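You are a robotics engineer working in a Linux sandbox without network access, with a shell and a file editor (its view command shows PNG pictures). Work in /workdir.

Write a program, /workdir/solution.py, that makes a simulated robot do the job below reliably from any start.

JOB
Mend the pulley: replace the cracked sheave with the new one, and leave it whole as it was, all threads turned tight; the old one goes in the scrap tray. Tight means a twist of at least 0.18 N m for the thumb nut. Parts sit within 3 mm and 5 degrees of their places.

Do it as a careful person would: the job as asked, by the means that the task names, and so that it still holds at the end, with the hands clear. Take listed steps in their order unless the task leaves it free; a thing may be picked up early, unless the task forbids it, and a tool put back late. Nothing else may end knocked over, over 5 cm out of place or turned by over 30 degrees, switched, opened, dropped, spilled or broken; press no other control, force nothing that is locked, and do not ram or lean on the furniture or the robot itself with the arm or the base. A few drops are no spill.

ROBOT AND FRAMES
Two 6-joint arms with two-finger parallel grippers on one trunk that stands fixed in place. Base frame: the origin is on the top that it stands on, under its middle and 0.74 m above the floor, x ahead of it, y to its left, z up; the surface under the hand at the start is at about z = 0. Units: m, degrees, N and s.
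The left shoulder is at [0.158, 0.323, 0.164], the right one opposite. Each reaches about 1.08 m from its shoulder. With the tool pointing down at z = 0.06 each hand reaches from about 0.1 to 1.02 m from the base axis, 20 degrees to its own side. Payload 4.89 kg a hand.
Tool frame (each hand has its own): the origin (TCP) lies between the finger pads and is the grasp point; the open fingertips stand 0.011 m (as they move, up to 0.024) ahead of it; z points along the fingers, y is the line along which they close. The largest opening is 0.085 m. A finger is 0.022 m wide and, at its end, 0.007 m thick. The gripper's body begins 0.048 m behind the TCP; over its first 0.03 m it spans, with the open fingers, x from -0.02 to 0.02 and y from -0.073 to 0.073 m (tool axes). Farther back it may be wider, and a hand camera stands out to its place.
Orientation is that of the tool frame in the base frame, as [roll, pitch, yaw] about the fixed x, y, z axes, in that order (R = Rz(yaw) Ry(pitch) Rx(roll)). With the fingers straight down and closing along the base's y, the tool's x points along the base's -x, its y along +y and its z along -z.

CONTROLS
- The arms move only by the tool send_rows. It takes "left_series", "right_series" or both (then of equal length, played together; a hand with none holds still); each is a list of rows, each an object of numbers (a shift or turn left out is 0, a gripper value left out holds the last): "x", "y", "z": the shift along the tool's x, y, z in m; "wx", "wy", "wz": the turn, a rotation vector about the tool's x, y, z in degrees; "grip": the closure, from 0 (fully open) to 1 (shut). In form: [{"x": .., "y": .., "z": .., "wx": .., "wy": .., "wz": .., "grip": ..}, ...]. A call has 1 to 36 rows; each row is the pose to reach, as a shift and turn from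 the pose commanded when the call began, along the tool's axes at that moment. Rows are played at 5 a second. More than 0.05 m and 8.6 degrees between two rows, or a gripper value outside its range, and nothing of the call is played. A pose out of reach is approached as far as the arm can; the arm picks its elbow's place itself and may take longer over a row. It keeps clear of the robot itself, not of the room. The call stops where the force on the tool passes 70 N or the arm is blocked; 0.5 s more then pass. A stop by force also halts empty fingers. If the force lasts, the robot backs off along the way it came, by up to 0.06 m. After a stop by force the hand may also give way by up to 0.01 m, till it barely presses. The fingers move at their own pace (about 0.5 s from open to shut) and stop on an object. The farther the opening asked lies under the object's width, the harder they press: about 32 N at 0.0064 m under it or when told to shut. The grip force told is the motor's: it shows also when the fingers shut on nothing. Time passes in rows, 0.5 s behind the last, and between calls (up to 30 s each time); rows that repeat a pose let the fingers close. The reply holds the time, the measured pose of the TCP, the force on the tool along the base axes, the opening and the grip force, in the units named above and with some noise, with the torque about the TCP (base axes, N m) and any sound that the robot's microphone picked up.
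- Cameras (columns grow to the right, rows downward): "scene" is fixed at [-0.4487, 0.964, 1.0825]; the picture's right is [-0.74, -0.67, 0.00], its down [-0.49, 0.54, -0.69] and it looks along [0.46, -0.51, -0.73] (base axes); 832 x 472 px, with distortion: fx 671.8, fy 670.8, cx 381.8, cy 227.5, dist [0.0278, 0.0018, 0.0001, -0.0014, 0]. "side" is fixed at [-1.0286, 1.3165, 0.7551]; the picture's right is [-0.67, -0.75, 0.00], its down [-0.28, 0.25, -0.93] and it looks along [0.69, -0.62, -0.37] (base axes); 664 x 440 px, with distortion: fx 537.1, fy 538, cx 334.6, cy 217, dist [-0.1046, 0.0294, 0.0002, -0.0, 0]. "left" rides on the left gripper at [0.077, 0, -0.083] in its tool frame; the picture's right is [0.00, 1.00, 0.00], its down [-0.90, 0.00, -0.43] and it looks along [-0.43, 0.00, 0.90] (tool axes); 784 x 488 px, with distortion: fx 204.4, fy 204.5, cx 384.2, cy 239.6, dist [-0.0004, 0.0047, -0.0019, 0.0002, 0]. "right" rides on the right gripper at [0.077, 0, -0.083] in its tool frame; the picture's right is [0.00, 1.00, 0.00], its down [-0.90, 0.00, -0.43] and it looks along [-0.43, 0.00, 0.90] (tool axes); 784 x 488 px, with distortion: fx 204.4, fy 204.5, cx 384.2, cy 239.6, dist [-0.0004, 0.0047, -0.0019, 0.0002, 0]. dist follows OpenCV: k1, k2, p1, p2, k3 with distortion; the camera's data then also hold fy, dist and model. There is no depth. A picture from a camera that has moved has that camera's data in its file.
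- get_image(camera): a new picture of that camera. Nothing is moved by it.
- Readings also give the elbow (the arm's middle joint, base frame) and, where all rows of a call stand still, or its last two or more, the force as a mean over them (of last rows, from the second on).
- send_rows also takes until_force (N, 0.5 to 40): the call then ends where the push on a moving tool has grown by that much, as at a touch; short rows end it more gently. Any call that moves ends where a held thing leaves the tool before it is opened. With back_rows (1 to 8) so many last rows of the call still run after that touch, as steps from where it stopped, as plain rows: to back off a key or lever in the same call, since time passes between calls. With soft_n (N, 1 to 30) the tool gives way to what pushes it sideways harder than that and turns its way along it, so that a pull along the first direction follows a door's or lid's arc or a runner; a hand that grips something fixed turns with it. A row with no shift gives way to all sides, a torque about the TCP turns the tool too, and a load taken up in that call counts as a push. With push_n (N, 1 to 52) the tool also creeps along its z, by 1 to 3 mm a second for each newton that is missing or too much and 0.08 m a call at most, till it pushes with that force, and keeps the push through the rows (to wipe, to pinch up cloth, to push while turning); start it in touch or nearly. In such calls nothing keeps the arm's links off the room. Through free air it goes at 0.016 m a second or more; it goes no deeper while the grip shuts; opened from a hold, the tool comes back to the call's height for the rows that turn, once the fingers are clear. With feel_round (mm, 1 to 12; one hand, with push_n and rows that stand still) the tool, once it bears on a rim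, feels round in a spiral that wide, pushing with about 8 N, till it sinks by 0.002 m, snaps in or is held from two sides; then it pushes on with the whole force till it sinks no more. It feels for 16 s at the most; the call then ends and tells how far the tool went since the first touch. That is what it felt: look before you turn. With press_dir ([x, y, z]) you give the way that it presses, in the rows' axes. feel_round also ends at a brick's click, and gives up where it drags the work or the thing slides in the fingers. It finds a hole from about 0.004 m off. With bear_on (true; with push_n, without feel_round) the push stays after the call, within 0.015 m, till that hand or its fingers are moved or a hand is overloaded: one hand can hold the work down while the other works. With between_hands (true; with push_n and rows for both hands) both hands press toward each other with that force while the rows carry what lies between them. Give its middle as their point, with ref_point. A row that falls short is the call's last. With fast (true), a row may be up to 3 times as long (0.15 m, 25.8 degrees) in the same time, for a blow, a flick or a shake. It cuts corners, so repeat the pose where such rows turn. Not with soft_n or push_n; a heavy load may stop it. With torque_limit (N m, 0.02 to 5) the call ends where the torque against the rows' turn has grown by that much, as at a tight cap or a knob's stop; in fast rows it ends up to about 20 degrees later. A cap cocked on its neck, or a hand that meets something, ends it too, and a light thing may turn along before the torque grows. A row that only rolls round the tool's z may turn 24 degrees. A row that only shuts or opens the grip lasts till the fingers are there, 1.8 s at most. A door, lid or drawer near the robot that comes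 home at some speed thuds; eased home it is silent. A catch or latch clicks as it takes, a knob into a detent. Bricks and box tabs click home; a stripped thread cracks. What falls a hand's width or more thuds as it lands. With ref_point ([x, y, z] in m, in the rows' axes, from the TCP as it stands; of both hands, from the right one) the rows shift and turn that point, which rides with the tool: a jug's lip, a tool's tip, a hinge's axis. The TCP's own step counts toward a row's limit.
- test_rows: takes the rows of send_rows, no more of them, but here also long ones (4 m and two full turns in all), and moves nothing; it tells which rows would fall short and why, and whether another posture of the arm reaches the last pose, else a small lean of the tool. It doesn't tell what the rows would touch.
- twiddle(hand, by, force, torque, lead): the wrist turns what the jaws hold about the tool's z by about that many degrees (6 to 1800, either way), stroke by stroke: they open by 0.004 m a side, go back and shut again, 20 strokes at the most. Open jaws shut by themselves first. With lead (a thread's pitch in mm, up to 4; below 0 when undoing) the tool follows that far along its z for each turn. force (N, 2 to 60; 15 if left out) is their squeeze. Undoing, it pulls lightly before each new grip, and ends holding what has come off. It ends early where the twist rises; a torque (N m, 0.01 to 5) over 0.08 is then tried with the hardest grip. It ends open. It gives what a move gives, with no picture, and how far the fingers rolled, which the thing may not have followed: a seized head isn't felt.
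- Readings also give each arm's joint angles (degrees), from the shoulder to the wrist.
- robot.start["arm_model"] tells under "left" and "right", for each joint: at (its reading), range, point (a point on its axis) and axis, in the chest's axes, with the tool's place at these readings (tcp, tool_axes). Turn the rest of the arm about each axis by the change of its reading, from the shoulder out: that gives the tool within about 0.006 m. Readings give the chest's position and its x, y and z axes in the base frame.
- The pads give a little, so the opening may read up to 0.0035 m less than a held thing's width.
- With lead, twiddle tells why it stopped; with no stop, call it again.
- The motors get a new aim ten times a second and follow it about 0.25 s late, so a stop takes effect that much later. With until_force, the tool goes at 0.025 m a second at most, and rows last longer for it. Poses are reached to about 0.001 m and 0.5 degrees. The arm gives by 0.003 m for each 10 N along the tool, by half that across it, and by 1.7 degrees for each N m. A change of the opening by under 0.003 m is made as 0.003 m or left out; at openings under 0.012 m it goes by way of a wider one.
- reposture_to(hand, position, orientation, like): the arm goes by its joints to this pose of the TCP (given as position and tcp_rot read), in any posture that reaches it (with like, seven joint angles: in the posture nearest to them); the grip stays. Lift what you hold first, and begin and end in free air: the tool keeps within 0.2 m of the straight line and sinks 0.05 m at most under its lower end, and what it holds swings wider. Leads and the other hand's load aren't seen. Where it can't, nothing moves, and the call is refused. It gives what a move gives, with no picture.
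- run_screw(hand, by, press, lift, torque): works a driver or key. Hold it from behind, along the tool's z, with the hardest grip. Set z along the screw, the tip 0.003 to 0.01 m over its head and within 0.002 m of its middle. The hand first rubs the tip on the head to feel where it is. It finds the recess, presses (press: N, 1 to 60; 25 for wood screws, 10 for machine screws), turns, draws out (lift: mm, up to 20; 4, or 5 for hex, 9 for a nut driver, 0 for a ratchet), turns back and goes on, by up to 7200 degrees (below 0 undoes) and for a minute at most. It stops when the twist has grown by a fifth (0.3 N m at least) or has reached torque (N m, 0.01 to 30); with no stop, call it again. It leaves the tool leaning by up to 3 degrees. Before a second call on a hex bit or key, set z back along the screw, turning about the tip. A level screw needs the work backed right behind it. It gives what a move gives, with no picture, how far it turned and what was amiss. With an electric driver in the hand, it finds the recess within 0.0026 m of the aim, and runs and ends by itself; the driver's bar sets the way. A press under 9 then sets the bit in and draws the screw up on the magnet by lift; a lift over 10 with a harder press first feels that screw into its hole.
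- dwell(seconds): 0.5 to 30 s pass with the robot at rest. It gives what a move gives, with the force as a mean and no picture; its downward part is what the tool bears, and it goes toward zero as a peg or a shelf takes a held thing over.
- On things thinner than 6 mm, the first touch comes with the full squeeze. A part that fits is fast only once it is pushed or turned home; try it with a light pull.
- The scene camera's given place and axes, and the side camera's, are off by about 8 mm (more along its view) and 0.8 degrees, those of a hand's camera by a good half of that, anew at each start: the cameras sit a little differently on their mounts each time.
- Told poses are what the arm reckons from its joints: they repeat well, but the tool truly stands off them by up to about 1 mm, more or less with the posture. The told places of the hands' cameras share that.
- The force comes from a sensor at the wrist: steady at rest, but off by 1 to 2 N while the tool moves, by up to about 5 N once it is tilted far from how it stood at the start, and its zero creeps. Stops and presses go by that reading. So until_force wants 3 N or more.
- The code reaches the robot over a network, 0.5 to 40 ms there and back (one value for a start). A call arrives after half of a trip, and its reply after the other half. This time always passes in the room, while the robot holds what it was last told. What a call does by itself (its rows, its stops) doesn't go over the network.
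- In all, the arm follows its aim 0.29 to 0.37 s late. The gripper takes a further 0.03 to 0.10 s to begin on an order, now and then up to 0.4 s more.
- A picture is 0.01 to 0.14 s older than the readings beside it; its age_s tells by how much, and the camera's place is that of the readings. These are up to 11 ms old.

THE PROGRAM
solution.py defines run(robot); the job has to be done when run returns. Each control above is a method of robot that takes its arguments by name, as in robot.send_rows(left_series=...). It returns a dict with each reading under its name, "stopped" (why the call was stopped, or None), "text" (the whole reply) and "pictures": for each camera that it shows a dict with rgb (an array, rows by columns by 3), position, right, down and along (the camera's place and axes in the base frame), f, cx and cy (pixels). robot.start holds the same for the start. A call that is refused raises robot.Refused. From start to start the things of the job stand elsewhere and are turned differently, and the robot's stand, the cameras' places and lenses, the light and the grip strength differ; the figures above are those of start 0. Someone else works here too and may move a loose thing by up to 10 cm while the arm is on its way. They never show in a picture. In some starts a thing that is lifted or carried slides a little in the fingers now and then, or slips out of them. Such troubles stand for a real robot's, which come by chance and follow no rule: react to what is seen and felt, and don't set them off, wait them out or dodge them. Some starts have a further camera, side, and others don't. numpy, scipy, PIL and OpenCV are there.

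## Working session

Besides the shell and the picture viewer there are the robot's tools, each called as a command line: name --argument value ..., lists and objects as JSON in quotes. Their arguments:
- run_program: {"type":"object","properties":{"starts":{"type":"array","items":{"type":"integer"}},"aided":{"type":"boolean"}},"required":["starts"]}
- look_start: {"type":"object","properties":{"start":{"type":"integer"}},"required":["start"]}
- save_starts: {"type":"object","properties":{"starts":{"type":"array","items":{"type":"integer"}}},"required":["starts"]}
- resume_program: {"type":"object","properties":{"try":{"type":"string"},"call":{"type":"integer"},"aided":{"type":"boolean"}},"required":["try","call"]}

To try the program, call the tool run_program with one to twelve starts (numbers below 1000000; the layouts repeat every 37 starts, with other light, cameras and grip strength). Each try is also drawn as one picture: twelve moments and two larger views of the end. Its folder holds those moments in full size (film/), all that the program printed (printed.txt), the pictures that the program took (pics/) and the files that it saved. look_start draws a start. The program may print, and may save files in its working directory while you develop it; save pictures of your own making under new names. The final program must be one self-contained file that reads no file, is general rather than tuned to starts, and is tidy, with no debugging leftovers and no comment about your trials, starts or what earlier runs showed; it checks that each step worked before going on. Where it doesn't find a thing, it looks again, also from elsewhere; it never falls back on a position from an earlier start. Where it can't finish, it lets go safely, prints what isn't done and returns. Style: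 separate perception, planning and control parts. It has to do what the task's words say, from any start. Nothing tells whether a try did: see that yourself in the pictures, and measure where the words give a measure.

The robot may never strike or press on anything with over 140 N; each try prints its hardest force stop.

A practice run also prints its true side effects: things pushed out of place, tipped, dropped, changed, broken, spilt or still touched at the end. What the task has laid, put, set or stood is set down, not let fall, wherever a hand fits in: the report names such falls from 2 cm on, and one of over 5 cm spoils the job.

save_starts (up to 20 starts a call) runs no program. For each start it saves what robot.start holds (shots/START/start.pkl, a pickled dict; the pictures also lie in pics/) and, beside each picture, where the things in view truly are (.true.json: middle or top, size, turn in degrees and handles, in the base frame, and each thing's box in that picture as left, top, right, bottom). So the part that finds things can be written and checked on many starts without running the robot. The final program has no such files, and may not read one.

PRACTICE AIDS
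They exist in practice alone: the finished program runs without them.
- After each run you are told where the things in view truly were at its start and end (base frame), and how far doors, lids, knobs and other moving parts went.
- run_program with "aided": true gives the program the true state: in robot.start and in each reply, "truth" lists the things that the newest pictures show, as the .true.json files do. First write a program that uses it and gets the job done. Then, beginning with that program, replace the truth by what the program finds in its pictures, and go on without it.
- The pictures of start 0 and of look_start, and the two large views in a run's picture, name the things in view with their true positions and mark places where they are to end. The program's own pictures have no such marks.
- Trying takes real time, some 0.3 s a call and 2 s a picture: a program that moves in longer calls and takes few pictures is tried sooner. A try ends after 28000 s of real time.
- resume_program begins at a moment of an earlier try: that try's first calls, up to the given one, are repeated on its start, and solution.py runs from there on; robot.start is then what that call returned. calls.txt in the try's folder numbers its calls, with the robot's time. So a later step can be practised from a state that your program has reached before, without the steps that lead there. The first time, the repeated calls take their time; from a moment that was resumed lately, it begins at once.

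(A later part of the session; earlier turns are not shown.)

```bash
cd /workdir && cat src/e_task.py
```

```text
# ======================================================================================
# The job
# ======================================================================================

TIGHT, TIGHT_ENOUGH = 0.30, 0.22  # the twist aimed at and the least accepted; 0.18 is asked
CLOSE, FAR = 0.17, 0.36  # how far the camera is from what it looks at


class Job:
    def __init__(self, robot):
        self.robot, self.bench = robot, Bench()
        self.left, self.right = self.hands = Hand(robot, "left"), Hand(robot, "right")
        self.cameras = [name for name in robot.start["pictures"] if name not in ("left", "right")]
        self.eyes = Perception(self.bench)
        self.planner = Planner(self.bench, [hand.arm for hand in self.hands])
        self.home = None

    def steps(self):
        return [("find the things", self.survey),
                ("take the pulley apart", self.take_apart),
                ("put the cracked sheave in the scrap tray", self.scrap_old_sheave),
                ("put the pulley together with the new sheave", self.put_together),
                ("turn the thumb nuts tight", self.tighten),
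                ("leave the pulley in its place and check it", self.tidy_up)]

    def retry(self, action, *arguments, tries=4):
        """Do an action, again after each mishap."""
        for hand in self.hands:
            hand.arm.caution = 0.0
        for left in reversed(range(tries)):
            try:
                return action(*arguments)
            except Mishap as mishap:
                print(f"Mishap: {mishap}.")
                self.back_off()
                if not left:
                    raise Trouble(str(mishap)) from mishap

    # ---- Getting about ---------------------------------------------------------------

    def travel(self, hand, stance, opening=None):
        arm = hand.arm
        gripper = arm.gripper() if opening is None else np.vstack([arm.gripper(), arm.gripper(opening)])
        way = self.planner.route(arm, stance, gripper)
        if way is None and opening is not None:
            hand.open_to(opening)
            way = self.planner.route(arm, stance, arm.gripper())
        if way is None:
            raise NoWay(f"the {hand.name} hand finds no free way")
        for stop in way:
            hand.go(stop, opening, 0.04 if arm.load is None else 0.03)

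    def hover(self, hand, pose, rise, opening=None):
        self.travel(hand, hand.arm.stances(shifted(pose, rise * UP))[0], opening)

    def rest(self, hand):
        if effort(hand.arm.stance, hand.arm.rest) > 0.02:
            self.travel(hand, hand.arm.rest)

    def use(self, hand):
        """Make way for a hand."""
        other = self.left if hand is self.right else self.right
        try:
            self.rest(other)
        except NoWay:
            self.rest(hand)
            self.rest(other)
        return hand

    def back_off(self):
        """Let go of all that isn't carried, and come up from among the things."""
        for hand in self.hands:
            arm, part = hand.arm, hand.arm.load
            if part is not None and not hand.spans(part):
                landing = hand.pose @ arm.grip
                part.place, part.pose = "lost", flat(*landing[:2, 3], 0, yaw_of(landing))
                arm.load = arm.grip = hand.came_from = None
            if arm.load is None and hand.pose[2, 3] < OVER_PINS + 0.01:
                hand.open_to(min(arm.opening + 0.012, 0.085))
        for action in (self.left.retreat, self.right.retreat, *(partial(self.come_up, hand) for hand in self.hands)):
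            with suppress(Mishap):
                action()

    def come_up(self, hand):
        for _ in range(int((OVER_PINS + 0.032 - hand.pose[2, 3]) / 0.01)):
            if hand.pose[2, 3] > 0.06 and self.planner.clearance(hand.arm, hand.arm.stance, hand.arm.gripper())[0] > ROOM:
                break
            hand.play([shifted(hand.aim, 0.01 * UP)])

    # ---- Looking ---------------------------------------------------------------------

    def view_of(self, hand, target, distance, without=()):
        """A picture of a place by a hand's camera, or None if the hand can't look there."""
        stance = self.planner.viewpoint(hand.arm, target, distance, without)
        if stance is None:
            return None
        self.travel(hand, stance, None if hand.arm.load else 0.085)
        return hand.look()

    def fixed_views(self):
        return [View(self.robot.get_image(camera=name)["pictures"][name]) for name in self.cameras]

    def overviews(self, near):
        """Ever wider looks round a place and then all over the table: view, centre and span."""
        busy = any(hand.arm.load for hand in self.hands)
        base = self.left.arm.shoulder[:2]
        places = [np.array(near[:2]), np.array([0.25, 0.1]), np.array([0.25, -0.2]),
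                  *(base + offset for offset in ((0.22, 0), (0, -0.2), (-0.16, 0), (0.05, 0.22)))]
        for place in places:
            hand = self.left if np.linalg.norm(place - base) < 0.23 else self.right
            if not busy or hand.arm.load:
                view = self.view_of(self.use(hand), np.append(place, 0.02), FAR, ["pulley"])
                if view is not None:
                    yield view, place, 0.22

    def see_pulley(self, view, span=0.12, centre=None, also=()):
        """Look for the pulley in a view. Where someone has moved it, that is its place from then on."""
        before = self.bench.pulley
        found = self.eyes.pulley(view, before[:2, 3] if centre is None else centre, span,
                                 ON_TABLE if self.right.calibrated and view.mount is self.right.mount else ANY_HEIGHT, also)
        if found and self.home is not None and apart(before, self.bench.pulley) > 0.03:
            self.home = self.bench.pulley @ inverse(before) @ self.home
        return found

    def find_pulley(self):
        """Look at the pulley closely, after a search if need be; gives its bodies."""
        bench, wider = self.bench, self.overviews(self.bench.pulley[:, 3])
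        for _ in range(6):
            before = bench.pulley
            view = self.view_of(self.use(self.right), carry(before, (0, 0, 0.045)), CLOSE, ["pulley"])
            found = view is not None and self.see_pulley(view)
            if found and apart(before, bench.pulley) < 0.03:
                return found[0]
            if not found and not any(self.see_pulley(view, span, centre) for view, centre, span in wider):
                break
        raise Trouble("the pulley can't be found")

    def see_part(self, hand, part, centre, span):
        view = hand.look()
        if part.place == "pulley":
            return self.see_pulley(view)
        return self.eyes.part(view, part, centre, span, ON_TABLE if hand.calibrated else ANY_HEIGHT)

    def inspect(self, part, sighting):
        """Look closely whether a part lies where it seems to."""
        pose = flat(sighting.x, sighting.y, self.bench.ground((sighting.x, sighting.y)), sighting.yaw)
        hand = self.hand_for(part, pose)
        view = None if hand is None else self.view_of(self.use(hand), carry(pose, (0, 0, part.height)), CLOSE, [part])
        if view is None or not self.eyes.part(view, part, pose[:2, 3], 0.12, ON_TABLE if hand.calibrated else ANY_HEIGHT):
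            return False
        part.place = "loose"
        return True

    def fell_home(self, part):
        """Whether a lost part has dropped onto its place in the pulley."""
        bench, lost_at = self.bench, part.pose
        covered = any(other.seat[2, 3] > part.seat[2, 3] for other in bench.at("pulley"))
        if covered or apart(lost_at, bench.pulley @ part.seat) > 0.05:
            return False
        part.place, part.raised = "pulley", THREAD * (part.shape == "nut")
        view = self.view_of(self.use(self.right), carry(bench.pulley @ part.seat, (0, 0, part.height)), CLOSE, ["pulley"])
        found = view is not None and self.see_pulley(view)
        if not found or found[0][part].support < 0.6:
            part.place, part.pose, part.raised = "lost", lost_at, 0.0
        return part.place == "pulley"

    def find_part(self, part, sightings=()):
        """Find a part whose place isn't known, beginning with these sightings."""
        part.place = "lost"
        if part.pose is not None:
            last = Sighting(1.0, *part.pose[:2, 3], yaw_of(part.pose))
            if self.fell_home(part) or self.inspect(part, last):
                return
        near = self.left.arm.shoulder + (0.22, 0, 0) if part.pose is None else part.pose[:, 3]
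        further = (self.eyes.sightings(view, part, centre, span)[:2] for view, centre, span in self.overviews(near))
        vain = []
        for sighting in itertools.chain(sightings, itertools.chain.from_iterable(further)):
            if sighting.score > 0.5 and all(np.hypot(sighting.x - s.x, sighting.y - s.y) > 0.03 for s in vain):
                if self.inspect(part, sighting):
                    return
                vain.append(sighting)
        raise Trouble(f"the {part.name} can't be found")

    def find_tray(self):
        bench = self.bench
        if bench.tray is not None:
            view = self.view_of(self.use(self.right), carry(bench.tray, (0, 0, TRAY_TOP)), 0.15, ["tray"])
            if view is not None and self.eyes.tray(view, bench.tray[:2, 3], 0.12):
                return
        if not any(self.eyes.tray(*look) for look in self.overviews((0.25, -0.2))):
            raise Trouble("the scrap tray can't be found")

    def calibrate(self, hand, part=None):
        """Learn how a hand's camera sits on its mount, from views round the pulley or a part."""
        pose = self.bench.pulley if part is None else part.pose
        findings = []
        for stance in self.planner.ring_of_views(hand.arm, carry(pose, (0, 0, 0.045 if part is None else part.height)),
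                                                 [part or "pulley"]):
            self.travel(hand, stance, 0.085)
            view = hand.look()
            found = self.see_pulley(view) if part is None else self.eyes.part(view, part, pose[:2, 3], 0.12, ANY_HEIGHT)
            if found:
                findings.append((view, *found))
        hand.calibrated = len(findings) >= 3 and self.eyes.calibrate(findings)
        if not hand.calibrated:
            raise Mishap(f"the views of the {hand.name} camera disagree")

    def survey(self):
        bench, right = self.bench, self.right
        for hand in self.hands:
            hand.rise(CRUISE - hand.pose[2, 3], 0.03)
        self.retry(self.rest, self.left)
        for place in ((0.28, 0.08), (0.36, 0.0), (0.22, -0.08)):
            self.retry(self.hover, right, frame((*place, CRUISE), pointing_down(0)), 0.0)
            view = right.look()
            if self.eyes.room([view]) and self.see_pulley(view, 0.22, bench.mat[:2, 3]):
                break
        else:
            raise Trouble("the pulley on its mat can't be found")
        self.eyes.tray(view, (bench.mat[0, 3], -0.15), 0.22)
        base = self.left.arm.shoulder[:2]
        sightings = [s for v in (view, *self.fixed_views()) for s in self.eyes.sightings(v, bench.spare, base, 0.4)[:2]]
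        self.retry(self.calibrate, right)
        self.eyes.room([view])
        self.retry(self.find_pulley)
        self.home = bench.pulley
        if bench.tray is None:
            self.retry(self.find_tray)
        self.retry(self.find_part, bench.spare, sorted(sightings, reverse=True)[:3])
        self.bring(bench.spare, "loose")

    # ---- Taking and putting ----------------------------------------------------------

    def within_easy_reach(self, part):
        planner = self.planner
        return planner.grip(self.right.arm, part, part.pose, False, True, planner.at_rest(self.left.arm)) is not None

    def hand_for(self, part, pose):
        """The hand that can take a loose part there: the right one if it can."""
        for hand in (self.right, self.left):
            if self.planner.grip(hand.arm, part, pose, False, False, self.planner.at_rest(hand.arm.other)) is not None:
                return hand
        return None

    def bring(self, part, place):
        """Take a part to the "pulley", to the "tray", or to lie "loose" within easy reach."""
        for _ in range(3):
            if self.retry(self.advance, part, place, tries=6):
                return
        raise Trouble(f"the {part.name} doesn't get to its place")

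    def advance(self, part, place):
        """Move a part one stage toward its place; True if it is there."""
        def arrived():
            return part.place == place and (place != "loose" or self.within_easy_reach(part))

        if part.place == "lost":
            self.find_part(part)
        if arrived():
            return True
        if part.place != "hand":
            self.take(part)
        hand = self.left if self.left.arm.load else self.right
        if place == "loose" or hand is self.left or hand.arm.grip[2, 2] > -0.99:
            self.park(hand)
        elif place == "tray":
            self.scrap()
        else:
            self.fit_in()
        return arrived()

    def reach_for(self, part):
        """Bring a hand over a part and see from there where it is; gives the hand and its grip."""
        confirmed = False
        for _ in range(5):
            in_pulley, before = part.place == "pulley", part.pose
            hand = self.right if in_pulley else self.hand_for(part, before)
            if hand is None:
                raise Trouble(f"the {part.name} is out of reach")
            if not self.use(hand).calibrated:
                self.calibrate(hand, part)
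            upright = not in_pulley and hand is self.right and self.within_easy_reach(part)
            grip = self.planner.grip(hand.arm, part, before, in_pulley, upright)
            if grip is None:
                if not in_pulley or not self.make_room():
                    raise Trouble(f"the {part.name} is out of reach")
                continue
            self.hover(hand, before @ inverse(grip), self.planner.rise_for(before, in_pulley), wide_for(part))
            if not self.see_part(hand, part, before[:2, 3], 0.12) and not confirmed:
                self.find_pulley() if in_pulley else self.find_part(part)
                confirmed = apart(before, part.pose) < 0.004
            elif apart(before, part.pose) < 0.012 and angle_between(before, part.pose) < 12:
                return hand, grip
        raise Mishap(f"the {part.name} isn't where it was seen")

    def come_down(self, hand, part, pose):
        """Lower the open fingers round a part, to this tool pose."""
        hand.slide(at_height(pose, hand.aim[2, 3]))
        if hand.lower(ladder((hand.pose[2, 3] - pose[2, 3], 0.004)), 5.0) and hand.pose[2, 3] > pose[2, 3] + 0.002:
            raise Mishap(f"the fingers met something on their way to the {part.name}")

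    def grasp(self, hand, part):
        if not hand.shut_on(part):
            raise Mishap(f"the fingers didn't shut on the {part.name}")

    def take(self, part):
        hand, grip = self.reach_for(part)
        in_pulley = part.place == "pulley"
        self.come_down(hand, part, part.pose @ inverse(grip))
        if in_pulley and part.shape == "nut":
            self.unscrew(part)
            grip = grip_on(part, 0)
        else:
            self.grasp(hand, part)
        hand.arm.load, hand.arm.grip, part.place, part.raised = part, grip, "hand", 0.0
        hand.rise(self.planner.rise_for(hand.pose @ grip, in_pulley), 0.008)

    def set_down(self, hand, pose, opening):
        """Lower the held part from over this pose till it stands, let go and come up."""
        part, grip = hand.arm.load, hand.arm.grip
        height = (hand.pose @ grip)[2, 3] - pose[2, 3]
        touched = hand.lower(ladder((height - 0.006, 0.004), (0.01, 0.0013)), 4.0)
        landed = hand.pose @ grip
        if not touched or landed[2, 3] > pose[2, 3] + 0.008:
            raise Mishap(f"the {part.name} didn't come to stand where it should")
        part.place, part.pose = "loose", flat(*landed[:2, 3], pose[2, 3], yaw_of(landed))
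        hand.open_to(opening)
        hand.rise(0.05)

    def park(self, hand):
        part, pose = hand.arm.load, self.planner.parking(hand.arm)
        if pose is None:
            raise Trouble(f"there is no room for the {part.name}")
        self.hover(hand, pose @ inverse(hand.arm.grip), 0.045)
        self.set_down(hand, pose, wide_for(part))

    def scrap(self):
        hand = self.right
        part, opening = hand.arm.load, hand.arm.load.width + 0.008
        self.find_tray()
        pose = self.planner.tray_place(hand.arm, opening)
        if pose is None:
            raise Trouble("the scrap tray is out of reach")
        self.hover(hand, pose @ inverse(hand.arm.grip), 0.045)
        self.set_down(hand, pose, opening)
        part.place = "tray"

    def seat_for(self, part):
        """The pose that the held part is to have in the pulley, or None if the hand can't get there."""
        planner, arm = self.planner, self.right.arm
        seat = shifted(self.bench.pulley @ part.seat, THREAD * (part.shape == "nut") * UP)
        rise, yaws = planner.rise_for(seat, True), planner.seat_yaws(part)
        if part.is_plate:
            fits = planner.workable(arm, [seat @ inverse(arm.grip)], arm.gripper(wide_for(part)), rise, ["pulley"])
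            return seat if fits[0] else None
        costs = 0.003 * np.abs(wrap(yaws, 180))
        return planner.turned_for(arm, seat, yaws, rise, ["pulley"], wide_for(part), costs)

    def line_up(self, part):
        """See the held part and the pulley in one picture; gives the part's pose in the pulley."""
        hand, arm, bench = self.right, self.right.arm, self.bench
        confirmed = False
        for _ in range(4):
            before, seat = bench.pulley, self.seat_for(part)
            if seat is None:
                self.park(hand)
                self.make_room()
                raise Mishap(f"the {part.name} couldn't be brought over the pulley")
            over = shifted(seat @ inverse(arm.grip), self.planner.rise_for(seat, True) * UP)
            self.hover(hand, over if part.shape == "nut" else self.planner.side_view(arm, over), 0.0)
            view = hand.look()
            held = self.eyes.in_hand(view, part, arm.grip)
            if not self.see_pulley(view, also=[held]) and not confirmed:
                self.find_pulley()
                confirmed = apart(before, bench.pulley) < 0.004
            elif apart(before, bench.pulley) < 0.012 and angle_between(before, bench.pulley) < 12:
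                if held.support > 0.45:
                    arm.grip = inverse(view.tool) @ held.pose
                return bench.pulley @ inverse(before) @ seat
        raise Mishap("the pulley isn't where it was seen")

    def push_down(self, hand, tool):
        """Lower a held part toward a tool pose, pushing past the pins' chamfers; gives the height left."""
        for force, beyond in ((10.0, 0.0015), (16.0, 0.004), (16.0, 0.004)):
            way = hand.aim[2, 3] - tool[2, 3] + beyond
            ends = min(0.008, way), min(0.005, max(way - 0.008, 0))
            if way > 0.0005:
                hand.lower(ladder((ends[0], 0.0015), (way - sum(ends), 0.004), (ends[1], 0.0015)), force)
            if hand.pose[2, 3] - tool[2, 3] < 0.0022:
                break
        return hand.pose[2, 3] - tool[2, 3]

    def fit_in(self):
        """Lower the held part over the pins, feeling round for them if it stands on their tops."""
        hand, arm = self.right, self.right.arm
        part = arm.load
        seat = self.line_up(part)
        pins = self.bench.pulley[2, 3] + (STUD_TOP if part.is_plate or part.shape == "nut" else AXLE_TOP)
        entry = pins - seat[2, 3] + 0.003
        self.hover(hand, seat @ inverse(arm.grip), self.planner.rise_for(seat, True))
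        step = 0.0012 if part.is_plate else 0.0018
        for x, y in ((0, 0), (1, 0), (-1, 0), (0, 1), (0, -1)):
            tool = seat @ frame((step * x, step * y, 0)) @ inverse(arm.grip)
            hand.slide(shifted(tool, entry * UP), 0.01)
            height = self.push_down(hand, tool)
            if height < 0.0022:
                part.place, part.raised = "pulley", THREAD * (part.shape == "nut")
                part.pose = flat(*seat[:3, 3], yaw_of(self.bench.pulley))
                hand.open_to(wide_for(part))
                hand.rise(self.planner.rise_for(seat, True))
                return
            hand.rise(tool[2, 3] + entry - hand.aim[2, 3], 0.006)
        raise Mishap(f"the {part.name} didn't go over the pins")

    # ---- Moving the pulley -----------------------------------------------------------

    def top_plate(self):
        plates = [part for part in self.bench.at("pulley") if part.is_plate]
        return max(plates, key=lambda part: part.seat[2, 3], default=Part("base plate", "shell", 0, 0))

    def slide_pulley(self, goal):
        """Shift the pulley by its top plate, held just clear of the mat."""
        bench, hand, plate = self.bench, self.right, self.top_plate()
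        grip = self.planner.pulley_grip(plate, bench.pulley, goal)
        if grip is None:
            return False
        before, held = bench.pulley, plate.seat @ inverse(grip)
        self.hover(self.use(hand), before @ held, self.planner.rise_for(before @ plate.seat, True), wide_for(plate))
        if not self.see_pulley(hand.look()) or apart(before, bench.pulley) > 0.012:
            self.find_pulley()
            raise Mishap("the pulley isn't where it was seen")
        self.come_down(hand, plate, bench.pulley @ held)
        self.grasp(hand, plate)
        lift = max(bench.pulley[2, 3], goal[2, 3]) + 0.003
        try:
            hand.rise(lift - bench.pulley[2, 3])
            hand.slide(at_height(goal, lift) @ held, 0.005, until_force=15.0)
        finally:
            there = hand.pose @ inverse(held)
            bench.pulley = flat(*there[:2, 3], goal[2, 3], yaw_of(there))
            hand.lower(ladder((lift - goal[2, 3] + 0.001, 0.001)), 7.0)
        hand.open_to(wide_for(plate))
        hand.rise(self.planner.rise_for(bench.pulley @ plate.seat, True))
        self.find_pulley()
        return True

    def make_room(self):
        """Shift the pulley if it stands where the hands can't work on it; True if it was shifted."""
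        if self.planner.suits(self.bench.pulley):
            return False
        self.use(self.right)
        goal = self.planner.work_place(self.top_plate())
        if goal is None or not self.slide_pulley(goal):
            raise Trouble("there is no room to work on the pulley")
        return True

    # ---- The nuts --------------------------------------------------------------------

    def unscrew(self, nut):
        """With the fingers round a nut, turn it off its stud; ends holding it."""
        hand = self.right
        low, high = self.planner.roll_range(nut.pose)
        if high - low < 40:
            raise Mishap(f"there is no room to turn the {nut.name}")
        for _ in range(80):
            hand.roll_to(high)
            self.grasp(hand, nut)
            due = (THREAD - nut.raised) / NUT_PITCH * 360 + 170
            turned = -hand.roll_to(max(low, high - due), NUT_PITCH)
            nut.raised = min(THREAD, nut.raised + turned / 360 * NUT_PITCH)
            if turned > due - 20 and not hand.is_anchored():
                return
            hand.open_to(nut.width + 0.01)
        raise Trouble(f"the {nut.name} doesn't come off")

    def run_down(self, nut):
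        """Turn a nut that lies on its stud down to just short of its seat."""
        hand, grip = self.reach_for(nut)
        low, high = self.planner.roll_range(nut.pose)
        if high - low < 40:
            raise Mishap(f"there is no room to turn the {nut.name}")
        self.come_down(hand, nut, nut.pose @ inverse(grip))
        while (due := nut.raised / NUT_PITCH * 360) > 10:
            hand.roll_to(low)
            self.grasp(hand, nut)
            if due > 300:
                stroke = min(high - low, due - 280)
                turned = hand.roll_to(low + stroke, NUT_PITCH)
            else:
                stroke = min(high - low, due)
                turned = hand.roll_to(low + stroke, NUT_PITCH, 9.0, torque_limit=0.05)
            nut.raised = 0.0 if turned < stroke - 10 else max(0.0, nut.raised - turned / 360 * NUT_PITCH)
            if nut.raised < NUT_PITCH / 36 and not hand.is_anchored():
                nut.raised = THREAD
                raise Mishap(f"the {nut.name} hasn't taken the thread")
            hand.open_to(nut.width + 0.01)
        hand.rise(self.planner.rise_for(self.bench.pulley @ nut.seat, True))

    def wind(self, hand, nut):
        """With both hands on the nuts, turn one of them tight; gives the twist reached."""
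        centre, middle = carry(self.bench.pulley @ nut.seat, (0, 0, PLATE_TOP)), hand.aim
        peak, strained = 0.0, 0
        for _ in range(14):
            hand.open_to(nut.width + 0.012)
            hand.slide(swung(middle, centre, SWEEP / 2))
            hand.wait()
            zero, turned = hand.twist_about(centre), 0.0
            self.grasp(hand, nut)
            felt = [0.0]
            while turned < SWEEP - 1 and min(felt[-2:]) < TIGHT - 0.04:
                step = min(SWEEP - turned, 11.0 if max(peak, felt[-1]) < 0.08 else 4.0)
                hand.swing(centre, -step)
                turned += step
                felt.append(hand.twist_about(centre) - zero)
            peak = max(peak, *map(min, felt, felt[1:]))
            strained += peak > 0.12
            if peak >= TIGHT - 0.04 or strained >= 3:
                break
        hand.open_to(nut.width + 0.012)
        hand.slide(middle)
        return peak

    def tighten_both(self):
        self.find_pulley()
        self.make_room()
        pulley, holds = self.bench.pulley, self.planner.two_hands(self.bench.pulley)
        if holds is None:
            raise Trouble("both hands can't reach the nuts")
        team = [(hand, *hold) for hand, hold in zip(self.hands, holds)]
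        self.use(self.left)
        for hand, nut, grip in team:
            self.hover(hand, pulley @ nut.seat @ inverse(grip), 0.035, wide_for(nut))
        if self.see_pulley(self.right.look()) and (apart(pulley, self.bench.pulley) > 0.005
                                                   or angle_between(pulley, self.bench.pulley) > 5):
            raise Mishap("the pulley isn't where it was seen")
        team.reverse()
        for hand, nut, grip in team:
            self.come_down(hand, nut, pulley @ nut.seat @ inverse(grip))
            self.grasp(hand, nut)
        for hand, nut, _ in team:
            twist_felt = self.wind(hand, nut)
            if twist_felt < TIGHT_ENOUGH:
                raise Mishap(f"the {nut.name} took a twist of only {twist_felt:.2f} N m")
            print(f"The {nut.name} is tight: {twist_felt:.2f} N m.")
            if hand is team[0][0]:
                self.grasp(hand, nut)
        for hand, nut, _ in team:
            hand.open_to(wide_for(nut))
        for hand, _, _ in team:
            hand.rise(0.035)

    # ---- The steps -------------------------------------------------------------------

    def is_cracked(self, sheave):
        """Look at the uppermost sheave in the pulley, and note if it is the one to be changed."""
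        bench = self.bench
        if sheave.shape == "sheave":
            view = self.view_of(self.use(self.right), carry(bench.pulley @ sheave.seat, SHEAVE_TOP * UP), CLOSE, ["pulley"])
            if view is not None and self.see_pulley(view) and self.eyes.is_discoloured(view, sheave):
                bench.layers[0].shape, sheave.shape, bench.spare.seat = "sheave", "cracked sheave", sheave.seat
        return sheave.shape == "cracked sheave"

    def take_apart(self):
        bench = self.bench
        self.retry(self.make_room)
        for part in (*bench.nuts, *bench.layers[::-1]):
            if "sheave" in part.shape and self.retry(self.is_cracked, part):
                break
            self.bring(part, "loose")

    def scrap_old_sheave(self):
        self.bring(next(part for part in self.bench.layers if part.shape == "cracked sheave"), "tray")

    def put_together(self):
        bench = self.bench
        for part in bench.layers:
            self.bring(bench.spare if part.shape == "cracked sheave" else part, "pulley")
        for nut in bench.nuts:
            self.bring(nut, "pulley")
            self.retry(self.run_down, nut)

    def tighten(self):
        self.retry(self.tighten_both)

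    def tidy_up(self):
        bench = self.bench
        bodies = self.retry(self.find_pulley)
        amiss = [part.name for part in bench.at("pulley") if bodies[part].seen > 15 and bodies[part].support < 0.3]
        for _ in range(2):
            if apart(bench.pulley, self.home) > 0.02 or angle_between(bench.pulley, self.home) > 12:
                self.retry(self.slide_pulley, self.home)
        if amiss:
            raise Trouble(f"not seen in place: {', '.join(amiss)}")

    def leave(self):
        """Set down what is still held, and take both hands out of the way."""
        self.back_off()
        for hand in self.hands:
            if hand.arm.load is not None:
                self.retry(self.park, hand)
        self.retry(self.use, self.right)
        self.retry(self.rest, self.right)


def run(robot):
    job = Job(robot)
    steps = job.steps()
    try:
        while steps:
            steps[0][1]()
            steps.pop(0)
        print("The pulley is mended.")
    except Trouble as trouble:
        print(f"Stopped: {trouble}. Not done: {'; '.join(name for name, _ in steps)}.")
    try:
        job.leave()
    except Trouble as trouble:
        print(f"The hands couldn't be taken clear: {trouble}.")
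```

run_program --starts '[0,1,3,22,30,36,13,25,28,16,27,32]' --aided true

```text
start 0: the program ran to its end; ended at 906 s after 471 calls; force stops 0; side effects: none; picture: runs/018_start0/film.png
truly, at the start (base frame, m): pulley shell middle [0.12, 0.159, 0.037], turned -55.0 degrees; sheave middle [-0.051, 0.469, 0.007], turned 10.0 degrees; middle plate middle [0.132, 0.142, 0.039], turned -55.0 degrees; outer cheek middle [0.132, 0.142, 0.055], turned -55.0 degrees; thumb nut middle [0.105, 0.18, 0.066], turned -55.0 degrees; thumb nut middle [0.159, 0.105, 0.066], turned -55.0 degrees; scrap top [0.117, -0.14, 0.004], turned -90.0 degrees; leaflet middle [0.396, 0.212, 0.133], turned -89.0 degrees
truly, at the end (base frame, m): pulley shell middle [0.125, 0.167, 0.037], turned -54.0 degrees; sheave middle [0.138, 0.15, 0.019], turned 126.0 degrees; middle plate middle [0.138, 0.15, 0.039], turned -54.0 degrees; sheave middle [0.138, 0.15, 0.043], turned -40.0 degrees; outer cheek middle [0.138, 0.15, 0.055], turned -53.0 degrees; thumb nut middle [0.111, 0.187, 0.066], turned 121.0 degrees; thumb nut middle [0.165, 0.113, 0.066], turned 18.0 degrees; cracked sheave middle [0.116, -0.124, 0.011], turned -68.0 degrees; scrap top [0.117, -0.14, 0.004], turned -90.0 degrees; scrap tray middle [0.117, -0.14, 0.015], turned -90.0 degrees
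Mishap: the left hand fell short.
Mishap: the left hand fell short.
Mishap: the left hand fell short.
The first thumb nut is tight: 0.31 N m.
The second thumb nut is tight: 0.27 N m.
The pulley is mended.

start 1: the program ran to its end; ended at 800 s after 457 calls; force stops 0; side effects: none; picture: runs/018_start1/film.png
truly, at the start (base frame, m): pulley shell middle [0.121, 0.102, 0.037], turned -94.0 degrees; sheave middle [-0.072, 0.277, 0.007], turned 116.0 degrees; middle plate middle [0.12, 0.081, 0.039], turned -94.0 degrees; outer cheek middle [0.12, 0.081, 0.055], turned -94.0 degrees; thumb nut middle [0.123, 0.127, 0.066], turned -94.0 degrees; thumb nut middle [0.117, 0.035, 0.066], turned -94.0 degrees; leaflet middle [0.386, 0.199, 0.133], turned -93.0 degrees
truly, at the end (base frame, m): pulley shell middle [0.13, 0.119, 0.037], turned 162.0 degrees; sheave middle [0.11, 0.125, 0.019], turned -26.0 degrees; middle plate middle [0.11, 0.126, 0.039], turned 162.0 degrees; sheave middle [0.11, 0.125, 0.043], turned 168.0 degrees; outer cheek middle [0.11, 0.125, 0.055], turned 162.0 degrees; thumb nut middle [0.154, 0.111, 0.066], turned -54.0 degrees; thumb nut middle [0.066, 0.14, 0.066], turned 142.0 degrees; cracked sheave middle [0.12, -0.17, 0.011], turned -90.0 degrees; scrap top [0.117, -0.19, 0.004], turned -90.0 degrees; scrap tray middle [0.117, -0.19, 0.015], turned -90.0 degrees
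Mishap: the second thumb nut hasn't taken the thread.
The first thumb nut is tight: 0.30 N m.
The second thumb nut is tight: 0.32 N m.
The pulley is mended.

start 3: the program ran to its end; ended at 754 s after 405 calls; force stops 0; side effects: none; picture: runs/018_start3/film.png
truly, at the start (base frame, m): pulley shell middle [0.323, 0.181, 0.037], turned -130.0 degrees; sheave middle [0.248, 0.43, 0.007], turned -39.0 degrees; middle plate middle [0.309, 0.165, 0.039], turned -130.0 degrees; sheave middle [0.309, 0.165, 0.043], turned -130.0 degrees; outer cheek middle [0.309, 0.165, 0.055], turned -130.0 degrees; thumb nut middle [0.339, 0.2, 0.066], turned -130.0 degrees; thumb nut middle [0.28, 0.13, 0.066], turned -130.0 degrees; cracked sheave middle [0.309, 0.165, 0.019], turned -130.0 degrees; scrap top [0.317, -0.14, 0.004], turned -90.0 degrees; leaflet middle [0.541, 0.036, 0.133], turned -95.0 degrees; scrap tray middle [0.317, -0.14, 0.015], turned -90.0 degrees
truly, at the end (base frame, m): pulley shell middle [0.328, 0.181, 0.037], turned -127.0 degrees; sheave middle [0.316, 0.165, 0.019], turned -140.0 degrees; middle plate middle [0.316, 0.164, 0.039], turned -126.0 degrees; sheave middle [0.316, 0.165, 0.043], turned -116.0 degrees; outer cheek middle [0.315, 0.164, 0.055], turned -127.0 degrees; thumb nut middle [0.343, 0.201, 0.066], turned -21.0 degrees; thumb nut middle [0.288, 0.128, 0.066], turned 179.0 degrees; cracked sheave middle [0.318, -0.14, 0.011], turned -120.0 degrees; scrap top [0.317, -0.14, 0.004], turned -90.0 degrees; scrap tray middle [0.317, -0.14, 0.015], turned -90.0 degrees; leaflet middle [0.541, 0.036, 0.133], turned -95.0 degrees
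The first thumb nut is tight: 0.29 N m.
The second thumb nut is tight: 0.31 N m.
The pulley is mended.

start 22: the program ran to its end; ended at 805 s after 463 calls; force stops 0; side effects: none; picture: runs/018_start22/film.png
truly, at the start (base frame, m): pulley shell middle [0.119, 0.043, 0.037], turned -103.0 degrees; sheave middle [0.195, 0.359, 0.007], turned 158.0 degrees; middle plate middle [0.114, 0.023, 0.039], turned -103.0 degrees; outer cheek middle [0.114, 0.023, 0.055], turned -103.0 degrees; thumb nut middle [0.125, 0.068, 0.066], turned -103.0 degrees; thumb nut middle [0.103, -0.022, 0.066], turned -103.0 degrees; scrap top [0.117, -0.19, 0.004], turned -90.0 degrees; leaflet middle [0.378, 0.106, 0.133], turned -87.0 degrees; scrap tray middle [0.117, -0.19, 0.015], turned -90.0 degrees
truly, at the end (base frame, m): pulley shell middle [0.12, 0.043, 0.037], turned -103.0 degrees; sheave middle [0.115, 0.023, 0.019], turned -180.0 degrees; middle plate middle [0.115, 0.023, 0.039], turned -104.0 degrees; sheave middle [0.115, 0.023, 0.043], turned -90.0 degrees; outer cheek middle [0.115, 0.023, 0.055], turned -104.0 degrees; thumb nut middle [0.126, 0.068, 0.066], turned 49.0 degrees; thumb nut middle [0.104, -0.022, 0.066], turned -99.0 degrees; cracked sheave middle [0.117, -0.17, 0.011], turned -90.0 degrees; scrap top [0.117, -0.19, 0.004], turned -90.0 degrees; scrap tray middle [0.117, -0.19, 0.015], turned -90.0 degrees; leaflet middle [0.378, 0.106, 0.133], turned -87.0 degrees
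Mishap: the right hand fell short.
Mishap: the right hand fell short.
Mishap: the middle plate slipped from the fingers.
The first thumb nut is tight: 0.34 N m.
The second thumb nut is tight: 0.32 N m.
The pulley is mended.

start 30: the program ran to its end; ended at 365 s after 170 calls; force stops 0; side effects: ab middle is still touched; picture: runs/018_start30/film.png
truly, at the start (base frame, m): pulley shell middle [0.143, 0.17, 0.037], turned -77.0 degrees; sheave middle [-0.076, 0.44, 0.007], turned 96.0 degrees; middle plate middle [0.148, 0.15, 0.039], turned -77.0 degrees; sheave middle [0.148, 0.15, 0.043], turned -77.0 degrees; outer cheek middle [0.148, 0.15, 0.055], turned -77.0 degrees; thumb nut middle [0.137, 0.194, 0.066], turned -77.0 degrees; thumb nut middle [0.158, 0.105, 0.066], turned -77.0 degrees; cracked sheave middle [0.148, 0.15, 0.019], turned -77.0 degrees; scrap top [0.117, -0.14, 0.004], turned -90.0 degrees; leaflet middle [0.384, 0.123, 0.133], turned -87.0 degrees; scrap tray middle [0.117, -0.14, 0.015], turned -90.0 degrees
truly, at the end (base frame, m): pulley shell middle [0.143, 0.17, 0.037], turned -76.0 degrees; sheave middle [0.048, 0.168, 0.01], turned 156.0 degrees; middle plate middle [0.148, 0.149, 0.105], turned -76.0 degrees; sheave middle [0.407, -0.18, 0.007], turned -136.0 degrees; outer cheek middle [0.277, -0.167, 0.005], turned 0.0 degrees; thumb nut middle [0.06, 0.239, 0.01], turned -14.0 degrees; thumb nut middle [0.192, 0.252, 0.01], turned -17.0 degrees; cracked sheave middle [0.148, 0.149, 0.019], turned -76.0 degrees; scrap top [0.117, -0.14, 0.004], turned -90.0 degrees; leaflet middle [0.384, 0.123, 0.133], turned -87.0 degrees; scrap tray middle [0.117, -0.14, 0.015], turned -90.0 degrees
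Stopped: there is no room for the middle plate. Not done: take the pulley apart; put the cracked sheave in the scrap tray; put the pulley together with the new sheave; turn the thumb nuts tight; leave the pulley in its place and check it.
The hands couldn't be taken clear: there is no room for the middle plate.

start 36: the program ran to its end; ended at 808 s after 440 calls; force stops 0; side effects: none; picture: runs/018_start36/film.png
truly, at the start (base frame, m): pulley shell middle [0.195, 0.154, 0.037], turned -110.0 degrees; sheave middle [0.225, 0.417, 0.007], turned 86.0 degrees; middle plate middle [0.188, 0.134, 0.039], turned -110.0 degrees; outer cheek middle [0.188, 0.134, 0.055], turned -110.0 degrees; thumb nut middle [0.204, 0.177, 0.066], turned -110.0 degrees; thumb nut middle [0.172, 0.091, 0.066], turned -110.0 degrees; scrap top [0.167, -0.19, 0.004], turned -90.0 degrees; leaflet middle [0.4, 0.19, 0.133], turned -94.0 degrees
truly, at the end (base frame, m): pulley shell middle [0.195, 0.16, 0.037], turned -112.0 degrees; sheave middle [0.187, 0.141, 0.019], turned -43.0 degrees; middle plate middle [0.187, 0.141, 0.039], turned -112.0 degrees; sheave middle [0.187, 0.141, 0.043], turned -101.0 degrees; outer cheek middle [0.187, 0.141, 0.055], turned -112.0 degrees; thumb nut middle [0.205, 0.184, 0.066], turned 26.0 degrees; thumb nut middle [0.17, 0.098, 0.066], turned -87.0 degrees; cracked sheave middle [0.168, -0.174, 0.011], turned -120.0 degrees; scrap top [0.167, -0.19, 0.004], turned -90.0 degrees; scrap tray middle [0.167, -0.19, 0.015], turned -90.0 degrees
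Mishap: the fingers didn't shut on the new sheave.
The first thumb nut is tight: 0.28 N m.
The second thumb nut is tight: 0.27 N m.
The pulley is mended.

start 13: the program ran to its end; ended at 724 s after 371 calls; force stops 0; side effects: none; picture: runs/018_start13/film.png
truly, at the start (base frame, m): pulley shell middle [0.175, 0.153, 0.037], turned -93.0 degrees; sheave middle [0.16, 0.522, 0.007], turned -55.0 degrees; middle plate middle [0.173, 0.133, 0.039], turned -93.0 degrees; sheave middle [0.173, 0.133, 0.043], turned -93.0 degrees; outer cheek middle [0.173, 0.133, 0.055], turned -93.0 degrees; thumb nut middle [0.176, 0.178, 0.066], turned -93.0 degrees; thumb nut middle [0.171, 0.087, 0.066], turned -93.0 degrees; cracked sheave middle [0.173, 0.133, 0.019], turned -93.0 degrees; scrap top [0.167, -0.14, 0.004], turned -90.0 degrees; leaflet middle [0.452, 0.19, 0.133], turned -93.0 degrees; scrap tray middle [0.167, -0.14, 0.015], turned -90.0 degrees
truly, at the end (base frame, m): pulley shell middle [0.17, 0.166, 0.037], turned -107.0 degrees; sheave middle [0.096, 0.219, 0.01], turned 150.0 degrees; middle plate middle [0.288, -0.12, 0.012], turned -93.0 degrees; sheave middle [0.24, 0.012, 0.01], turned -93.0 degrees; outer cheek middle [0.0, 0.192, 0.005], turned -93.0 degrees; thumb nut middle [0.252, 0.132, 0.01], turned -31.0 degrees; thumb nut middle [0.096, 0.132, 0.01], turned -33.0 degrees; cracked sheave middle [0.168, -0.121, 0.011], turned -90.0 degrees; scrap top [0.167, -0.14, 0.004], turned -90.0 degrees; scrap tray middle [0.167, -0.14, 0.015], turned -90.0 degrees
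Mishap: the new sheave didn't go over the pins.
Mishap: the new sheave didn't go over the pins.
Mishap: the new sheave didn't go over the pins.
Mishap: the new sheave didn't go over the pins.
Mishap: the new sheave didn't go over the pins.
Mishap: the new sheave didn't go over the pins.
Stopped: the new sheave didn't go over the pins. Not done: put the pulley together with the new sheave; turn the thumb nuts tight; leave the pulley in its place and check it.

start 25: the program ran to its end; ended at 96 s after 72 calls; force stops 0; side effects: none; picture: runs/018_start25/film.png
truly, at the start (base frame, m): pulley shell middle [0.292, 0.121, 0.037], turned -86.0 degrees; sheave middle [0.251, 0.505, 0.007], turned 97.0 degrees; middle plate middle [0.294, 0.1, 0.039], turned -86.0 degrees; outer cheek middle [0.294, 0.1, 0.055], turned -86.0 degrees; thumb nut middle [0.291, 0.146, 0.066], turned -86.0 degrees; thumb nut middle [0.297, 0.054, 0.066], turned -86.0 degrees; scrap top [0.267, -0.14, 0.004], turned -90.0 degrees; leaflet middle [0.537, 0.078, 0.133], turned -82.0 degrees; scrap tray middle [0.267, -0.14, 0.015], turned -90.0 degrees
truly, at the end (base frame, m): pulley shell middle [0.292, 0.121, 0.037], turned -86.0 degrees; sheave middle [0.251, 0.505, 0.007], turned 97.0 degrees; middle plate middle [0.294, 0.1, 0.039], turned -86.0 degrees; outer cheek middle [0.294, 0.1, 0.055], turned -86.0 degrees; thumb nut middle [0.291, 0.146, 0.066], turned -86.0 degrees; thumb nut middle [0.297, 0.054, 0.066], turned -86.0 degrees; scrap top [0.267, -0.14, 0.004], turned -90.0 degrees; scrap tray middle [0.267, -0.14, 0.015], turned -90.0 degrees; leaflet middle [0.537, 0.078, 0.133], turned -82.0 degrees
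Mishap: the views of the left camera disagree.
Mishap: the views of the left camera disagree.
Mishap: the views of the left camera disagree.
Mishap: the views of the left camera disagree.
Mishap: the views of the left camera disagree.
Mishap: the views of the left camera disagree.
Stopped: the views of the left camera disagree. Not done: find the things; take the pulley apart; put the cracked sheave in the scrap tray; put the pulley together with the new sheave; turn the thumb nuts tight; leave the pulley in its place and check it.

start 28: the program ran to its end; ended at 783 s after 456 calls; force stops 0; side effects: none; picture: runs/018_start28/film.png
truly, at the start (base frame, m): pulley shell middle [0.214, 0.057, 0.037], turned -62.0 degrees; sheave middle [0.009, 0.302, 0.007], turned 82.0 degrees; middle plate middle [0.224, 0.038, 0.039], turned -62.0 degrees; sheave middle [0.224, 0.038, 0.043], turned -62.0 degrees; outer cheek middle [0.224, 0.038, 0.055], turned -62.0 degrees; thumb nut middle [0.203, 0.079, 0.066], turned -62.0 degrees; thumb nut middle [0.245, -0.003, 0.066], turned -62.0 degrees; cracked sheave middle [0.224, 0.038, 0.019], turned -62.0 degrees; scrap top [0.217, -0.24, 0.004], turned -90.0 degrees; leaflet middle [0.466, 0.013, 0.133], turned -97.0 degrees; scrap tray middle [0.217, -0.24, 0.015], turned -90.0 degrees
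truly, at the end (base frame, m): pulley shell middle [0.214, 0.056, 0.037], turned -62.0 degrees; sheave middle [0.224, 0.038, 0.019], turned 118.0 degrees; middle plate middle [0.224, 0.037, 0.039], turned -62.0 degrees; sheave middle [0.224, 0.038, 0.043], turned -56.0 degrees; outer cheek middle [0.224, 0.038, 0.055], turned -62.0 degrees; thumb nut middle [0.202, 0.078, 0.066], turned 132.0 degrees; thumb nut middle [0.245, -0.003, 0.066], turned 29.0 degrees; cracked sheave middle [0.233, -0.225, 0.011], turned -150.0 degrees; scrap top [0.217, -0.24, 0.004], turned -90.0 degrees; scrap tray middle [0.217, -0.24, 0.015], turned -90.0 degrees; leaflet middle [0.466, 0.013, 0.133], turned -97.0 degrees
Mishap: the right hand fell short.
Mishap: the right hand fell short.
Mishap: the fingers didn't shut on the new sheave.
The first thumb nut is tight: 0.27 N m.
The second thumb nut is tight: 0.29 N m.
The pulley is mended.

start 16: the program ran to its end; ended at 826 s after 499 calls; force stops 0; side effects: none; picture: runs/018_start16/film.png
truly, at the start (base frame, m): pulley shell middle [0.327, 0.14, 0.037], turned -122.0 degrees; sheave middle [0.176, 0.366, 0.007], turned 149.0 degrees; middle plate middle [0.315, 0.122, 0.039], turned -122.0 degrees; sheave middle [0.315, 0.122, 0.043], turned -122.0 degrees; outer cheek middle [0.315, 0.122, 0.055], turned -122.0 degrees; thumb nut middle [0.34, 0.161, 0.066], turned -122.0 degrees; thumb nut middle [0.291, 0.084, 0.066], turned -122.0 degrees; cracked sheave middle [0.315, 0.122, 0.019], turned -122.0 degrees; scrap top [0.317, -0.14, 0.004], turned -90.0 degrees; leaflet middle [0.558, 0.124, 0.133], turned -92.0 degrees; scrap tray middle [0.317, -0.14, 0.015], turned -90.0 degrees
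truly, at the end (base frame, m): pulley shell middle [0.35, 0.038, 0.037], turned 132.0 degrees; sheave middle [0.336, 0.054, 0.019], turned -26.0 degrees; middle plate middle [0.336, 0.053, 0.039], turned 133.0 degrees; sheave middle [0.336, 0.053, 0.043], turned 123.0 degrees; outer cheek middle [0.336, 0.053, 0.055], turned 133.0 degrees; thumb nut middle [0.397, 0.096, 0.01], turned -12.0 degrees; thumb nut middle [0.305, 0.087, 0.066], turned 70.0 degrees; cracked sheave middle [0.317, -0.141, 0.011], turned -119.0 degrees; scrap top [0.317, -0.14, 0.004], turned -90.0 degrees; scrap tray middle [0.317, -0.14, 0.015], turned -90.0 degrees
Mishap: the first thumb nut hasn't taken the thread.
Mishap: the second thumb nut didn't go over the pins.
Mishap: the second thumb nut didn't go over the pins.
Mishap: the second thumb nut didn't go over the pins.
Mishap: the second thumb nut didn't go over the pins.
Mishap: the second thumb nut didn't go over the pins.
Mishap: the second thumb nut didn't go over the pins.
Stopped: the second thumb nut didn't go over the pins. Not done: put the pulley together with the new sheave; turn the thumb nuts tight; leave the pulley in its place and check it.

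start 27: the program ran to its end; ended at 719 s after 415 calls; force stops 0; side effects: none; picture: runs/018_start27/film.png
truly, at the start (base frame, m): pulley shell middle [0.241, 0.076, 0.037], turned -106.0 degrees; sheave middle [0.202, 0.399, 0.007], turned 39.0 degrees; middle plate middle [0.235, 0.056, 0.039], turned -106.0 degrees; sheave middle [0.235, 0.056, 0.043], turned -106.0 degrees; outer cheek middle [0.235, 0.056, 0.055], turned -106.0 degrees; thumb nut middle [0.248, 0.1, 0.066], turned -106.0 degrees; thumb nut middle [0.222, 0.012, 0.066], turned -106.0 degrees; cracked sheave middle [0.235, 0.056, 0.019], turned -106.0 degrees; scrap top [0.217, -0.24, 0.004], turned -90.0 degrees; leaflet middle [0.494, 0.109, 0.133], turned -86.0 degrees; scrap tray middle [0.217, -0.24, 0.015], turned -90.0 degrees
truly, at the end (base frame, m): pulley shell middle [0.249, 0.074, 0.037], turned -116.0 degrees; sheave middle [0.241, 0.056, 0.019], turned 131.0 degrees; middle plate middle [0.241, 0.056, 0.039], turned -115.0 degrees; sheave middle [0.24, 0.055, 0.043], turned -125.0 degrees; outer cheek middle [0.24, 0.055, 0.055], turned -115.0 degrees; thumb nut middle [0.26, 0.097, 0.066], turned 49.0 degrees; thumb nut middle [0.22, 0.014, 0.066], turned -58.0 degrees; cracked sheave middle [0.232, -0.225, 0.011], turned -150.0 degrees; scrap top [0.217, -0.24, 0.004], turned -90.0 degrees; scrap tray middle [0.217, -0.24, 0.015], turned -90.0 degrees; leaflet middle [0.494, 0.109, 0.133], turned -86.0 degrees
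The first thumb nut is tight: 0.29 N m.
The second thumb nut is tight: 0.27 N m.
The pulley is mended.

start 32: the program ran to its end; ended at 776 s after 430 calls; force stops 0; side effects: none; picture: runs/018_start32/film.png
truly, at the start (base frame, m): pulley shell middle [0.325, 0.194, 0.037], turned -47.0 degrees; sheave middle [0.204, 0.45, 0.007], turned 15.0 degrees; middle plate middle [0.34, 0.179, 0.039], turned -47.0 degrees; sheave middle [0.34, 0.179, 0.043], turned -47.0 degrees; outer cheek middle [0.34, 0.179, 0.055], turned -47.0 degrees; thumb nut middle [0.308, 0.213, 0.066], turned -47.0 degrees; thumb nut middle [0.371, 0.146, 0.066], turned -47.0 degrees; cracked sheave middle [0.34, 0.179, 0.019], turned -47.0 degrees; scrap top [0.317, -0.14, 0.004], turned -90.0 degrees; leaflet middle [0.56, 0.167, 0.133], turned -85.0 degrees; scrap tray middle [0.317, -0.14, 0.015], turned -90.0 degrees
truly, at the end (base frame, m): pulley shell middle [0.327, 0.2, 0.037], turned -43.0 degrees; sheave middle [0.342, 0.186, 0.019], turned 2.0 degrees; middle plate middle [0.342, 0.186, 0.039], turned -43.0 degrees; sheave middle [0.342, 0.186, 0.043], turned -60.0 degrees; outer cheek middle [0.342, 0.186, 0.055], turned -43.0 degrees; thumb nut middle [0.308, 0.218, 0.066], turned -173.0 degrees; thumb nut middle [0.375, 0.154, 0.066], turned 40.0 degrees; cracked sheave middle [0.317, -0.141, 0.011], turned -90.0 degrees; scrap top [0.317, -0.14, 0.004], turned -90.0 degrees; scrap tray middle [0.317, -0.14, 0.015], turned -90.0 degrees
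The first thumb nut is tight: 0.26 N m.
The second thumb nut is tight: 0.31 N m.
The pulley is mended.
```

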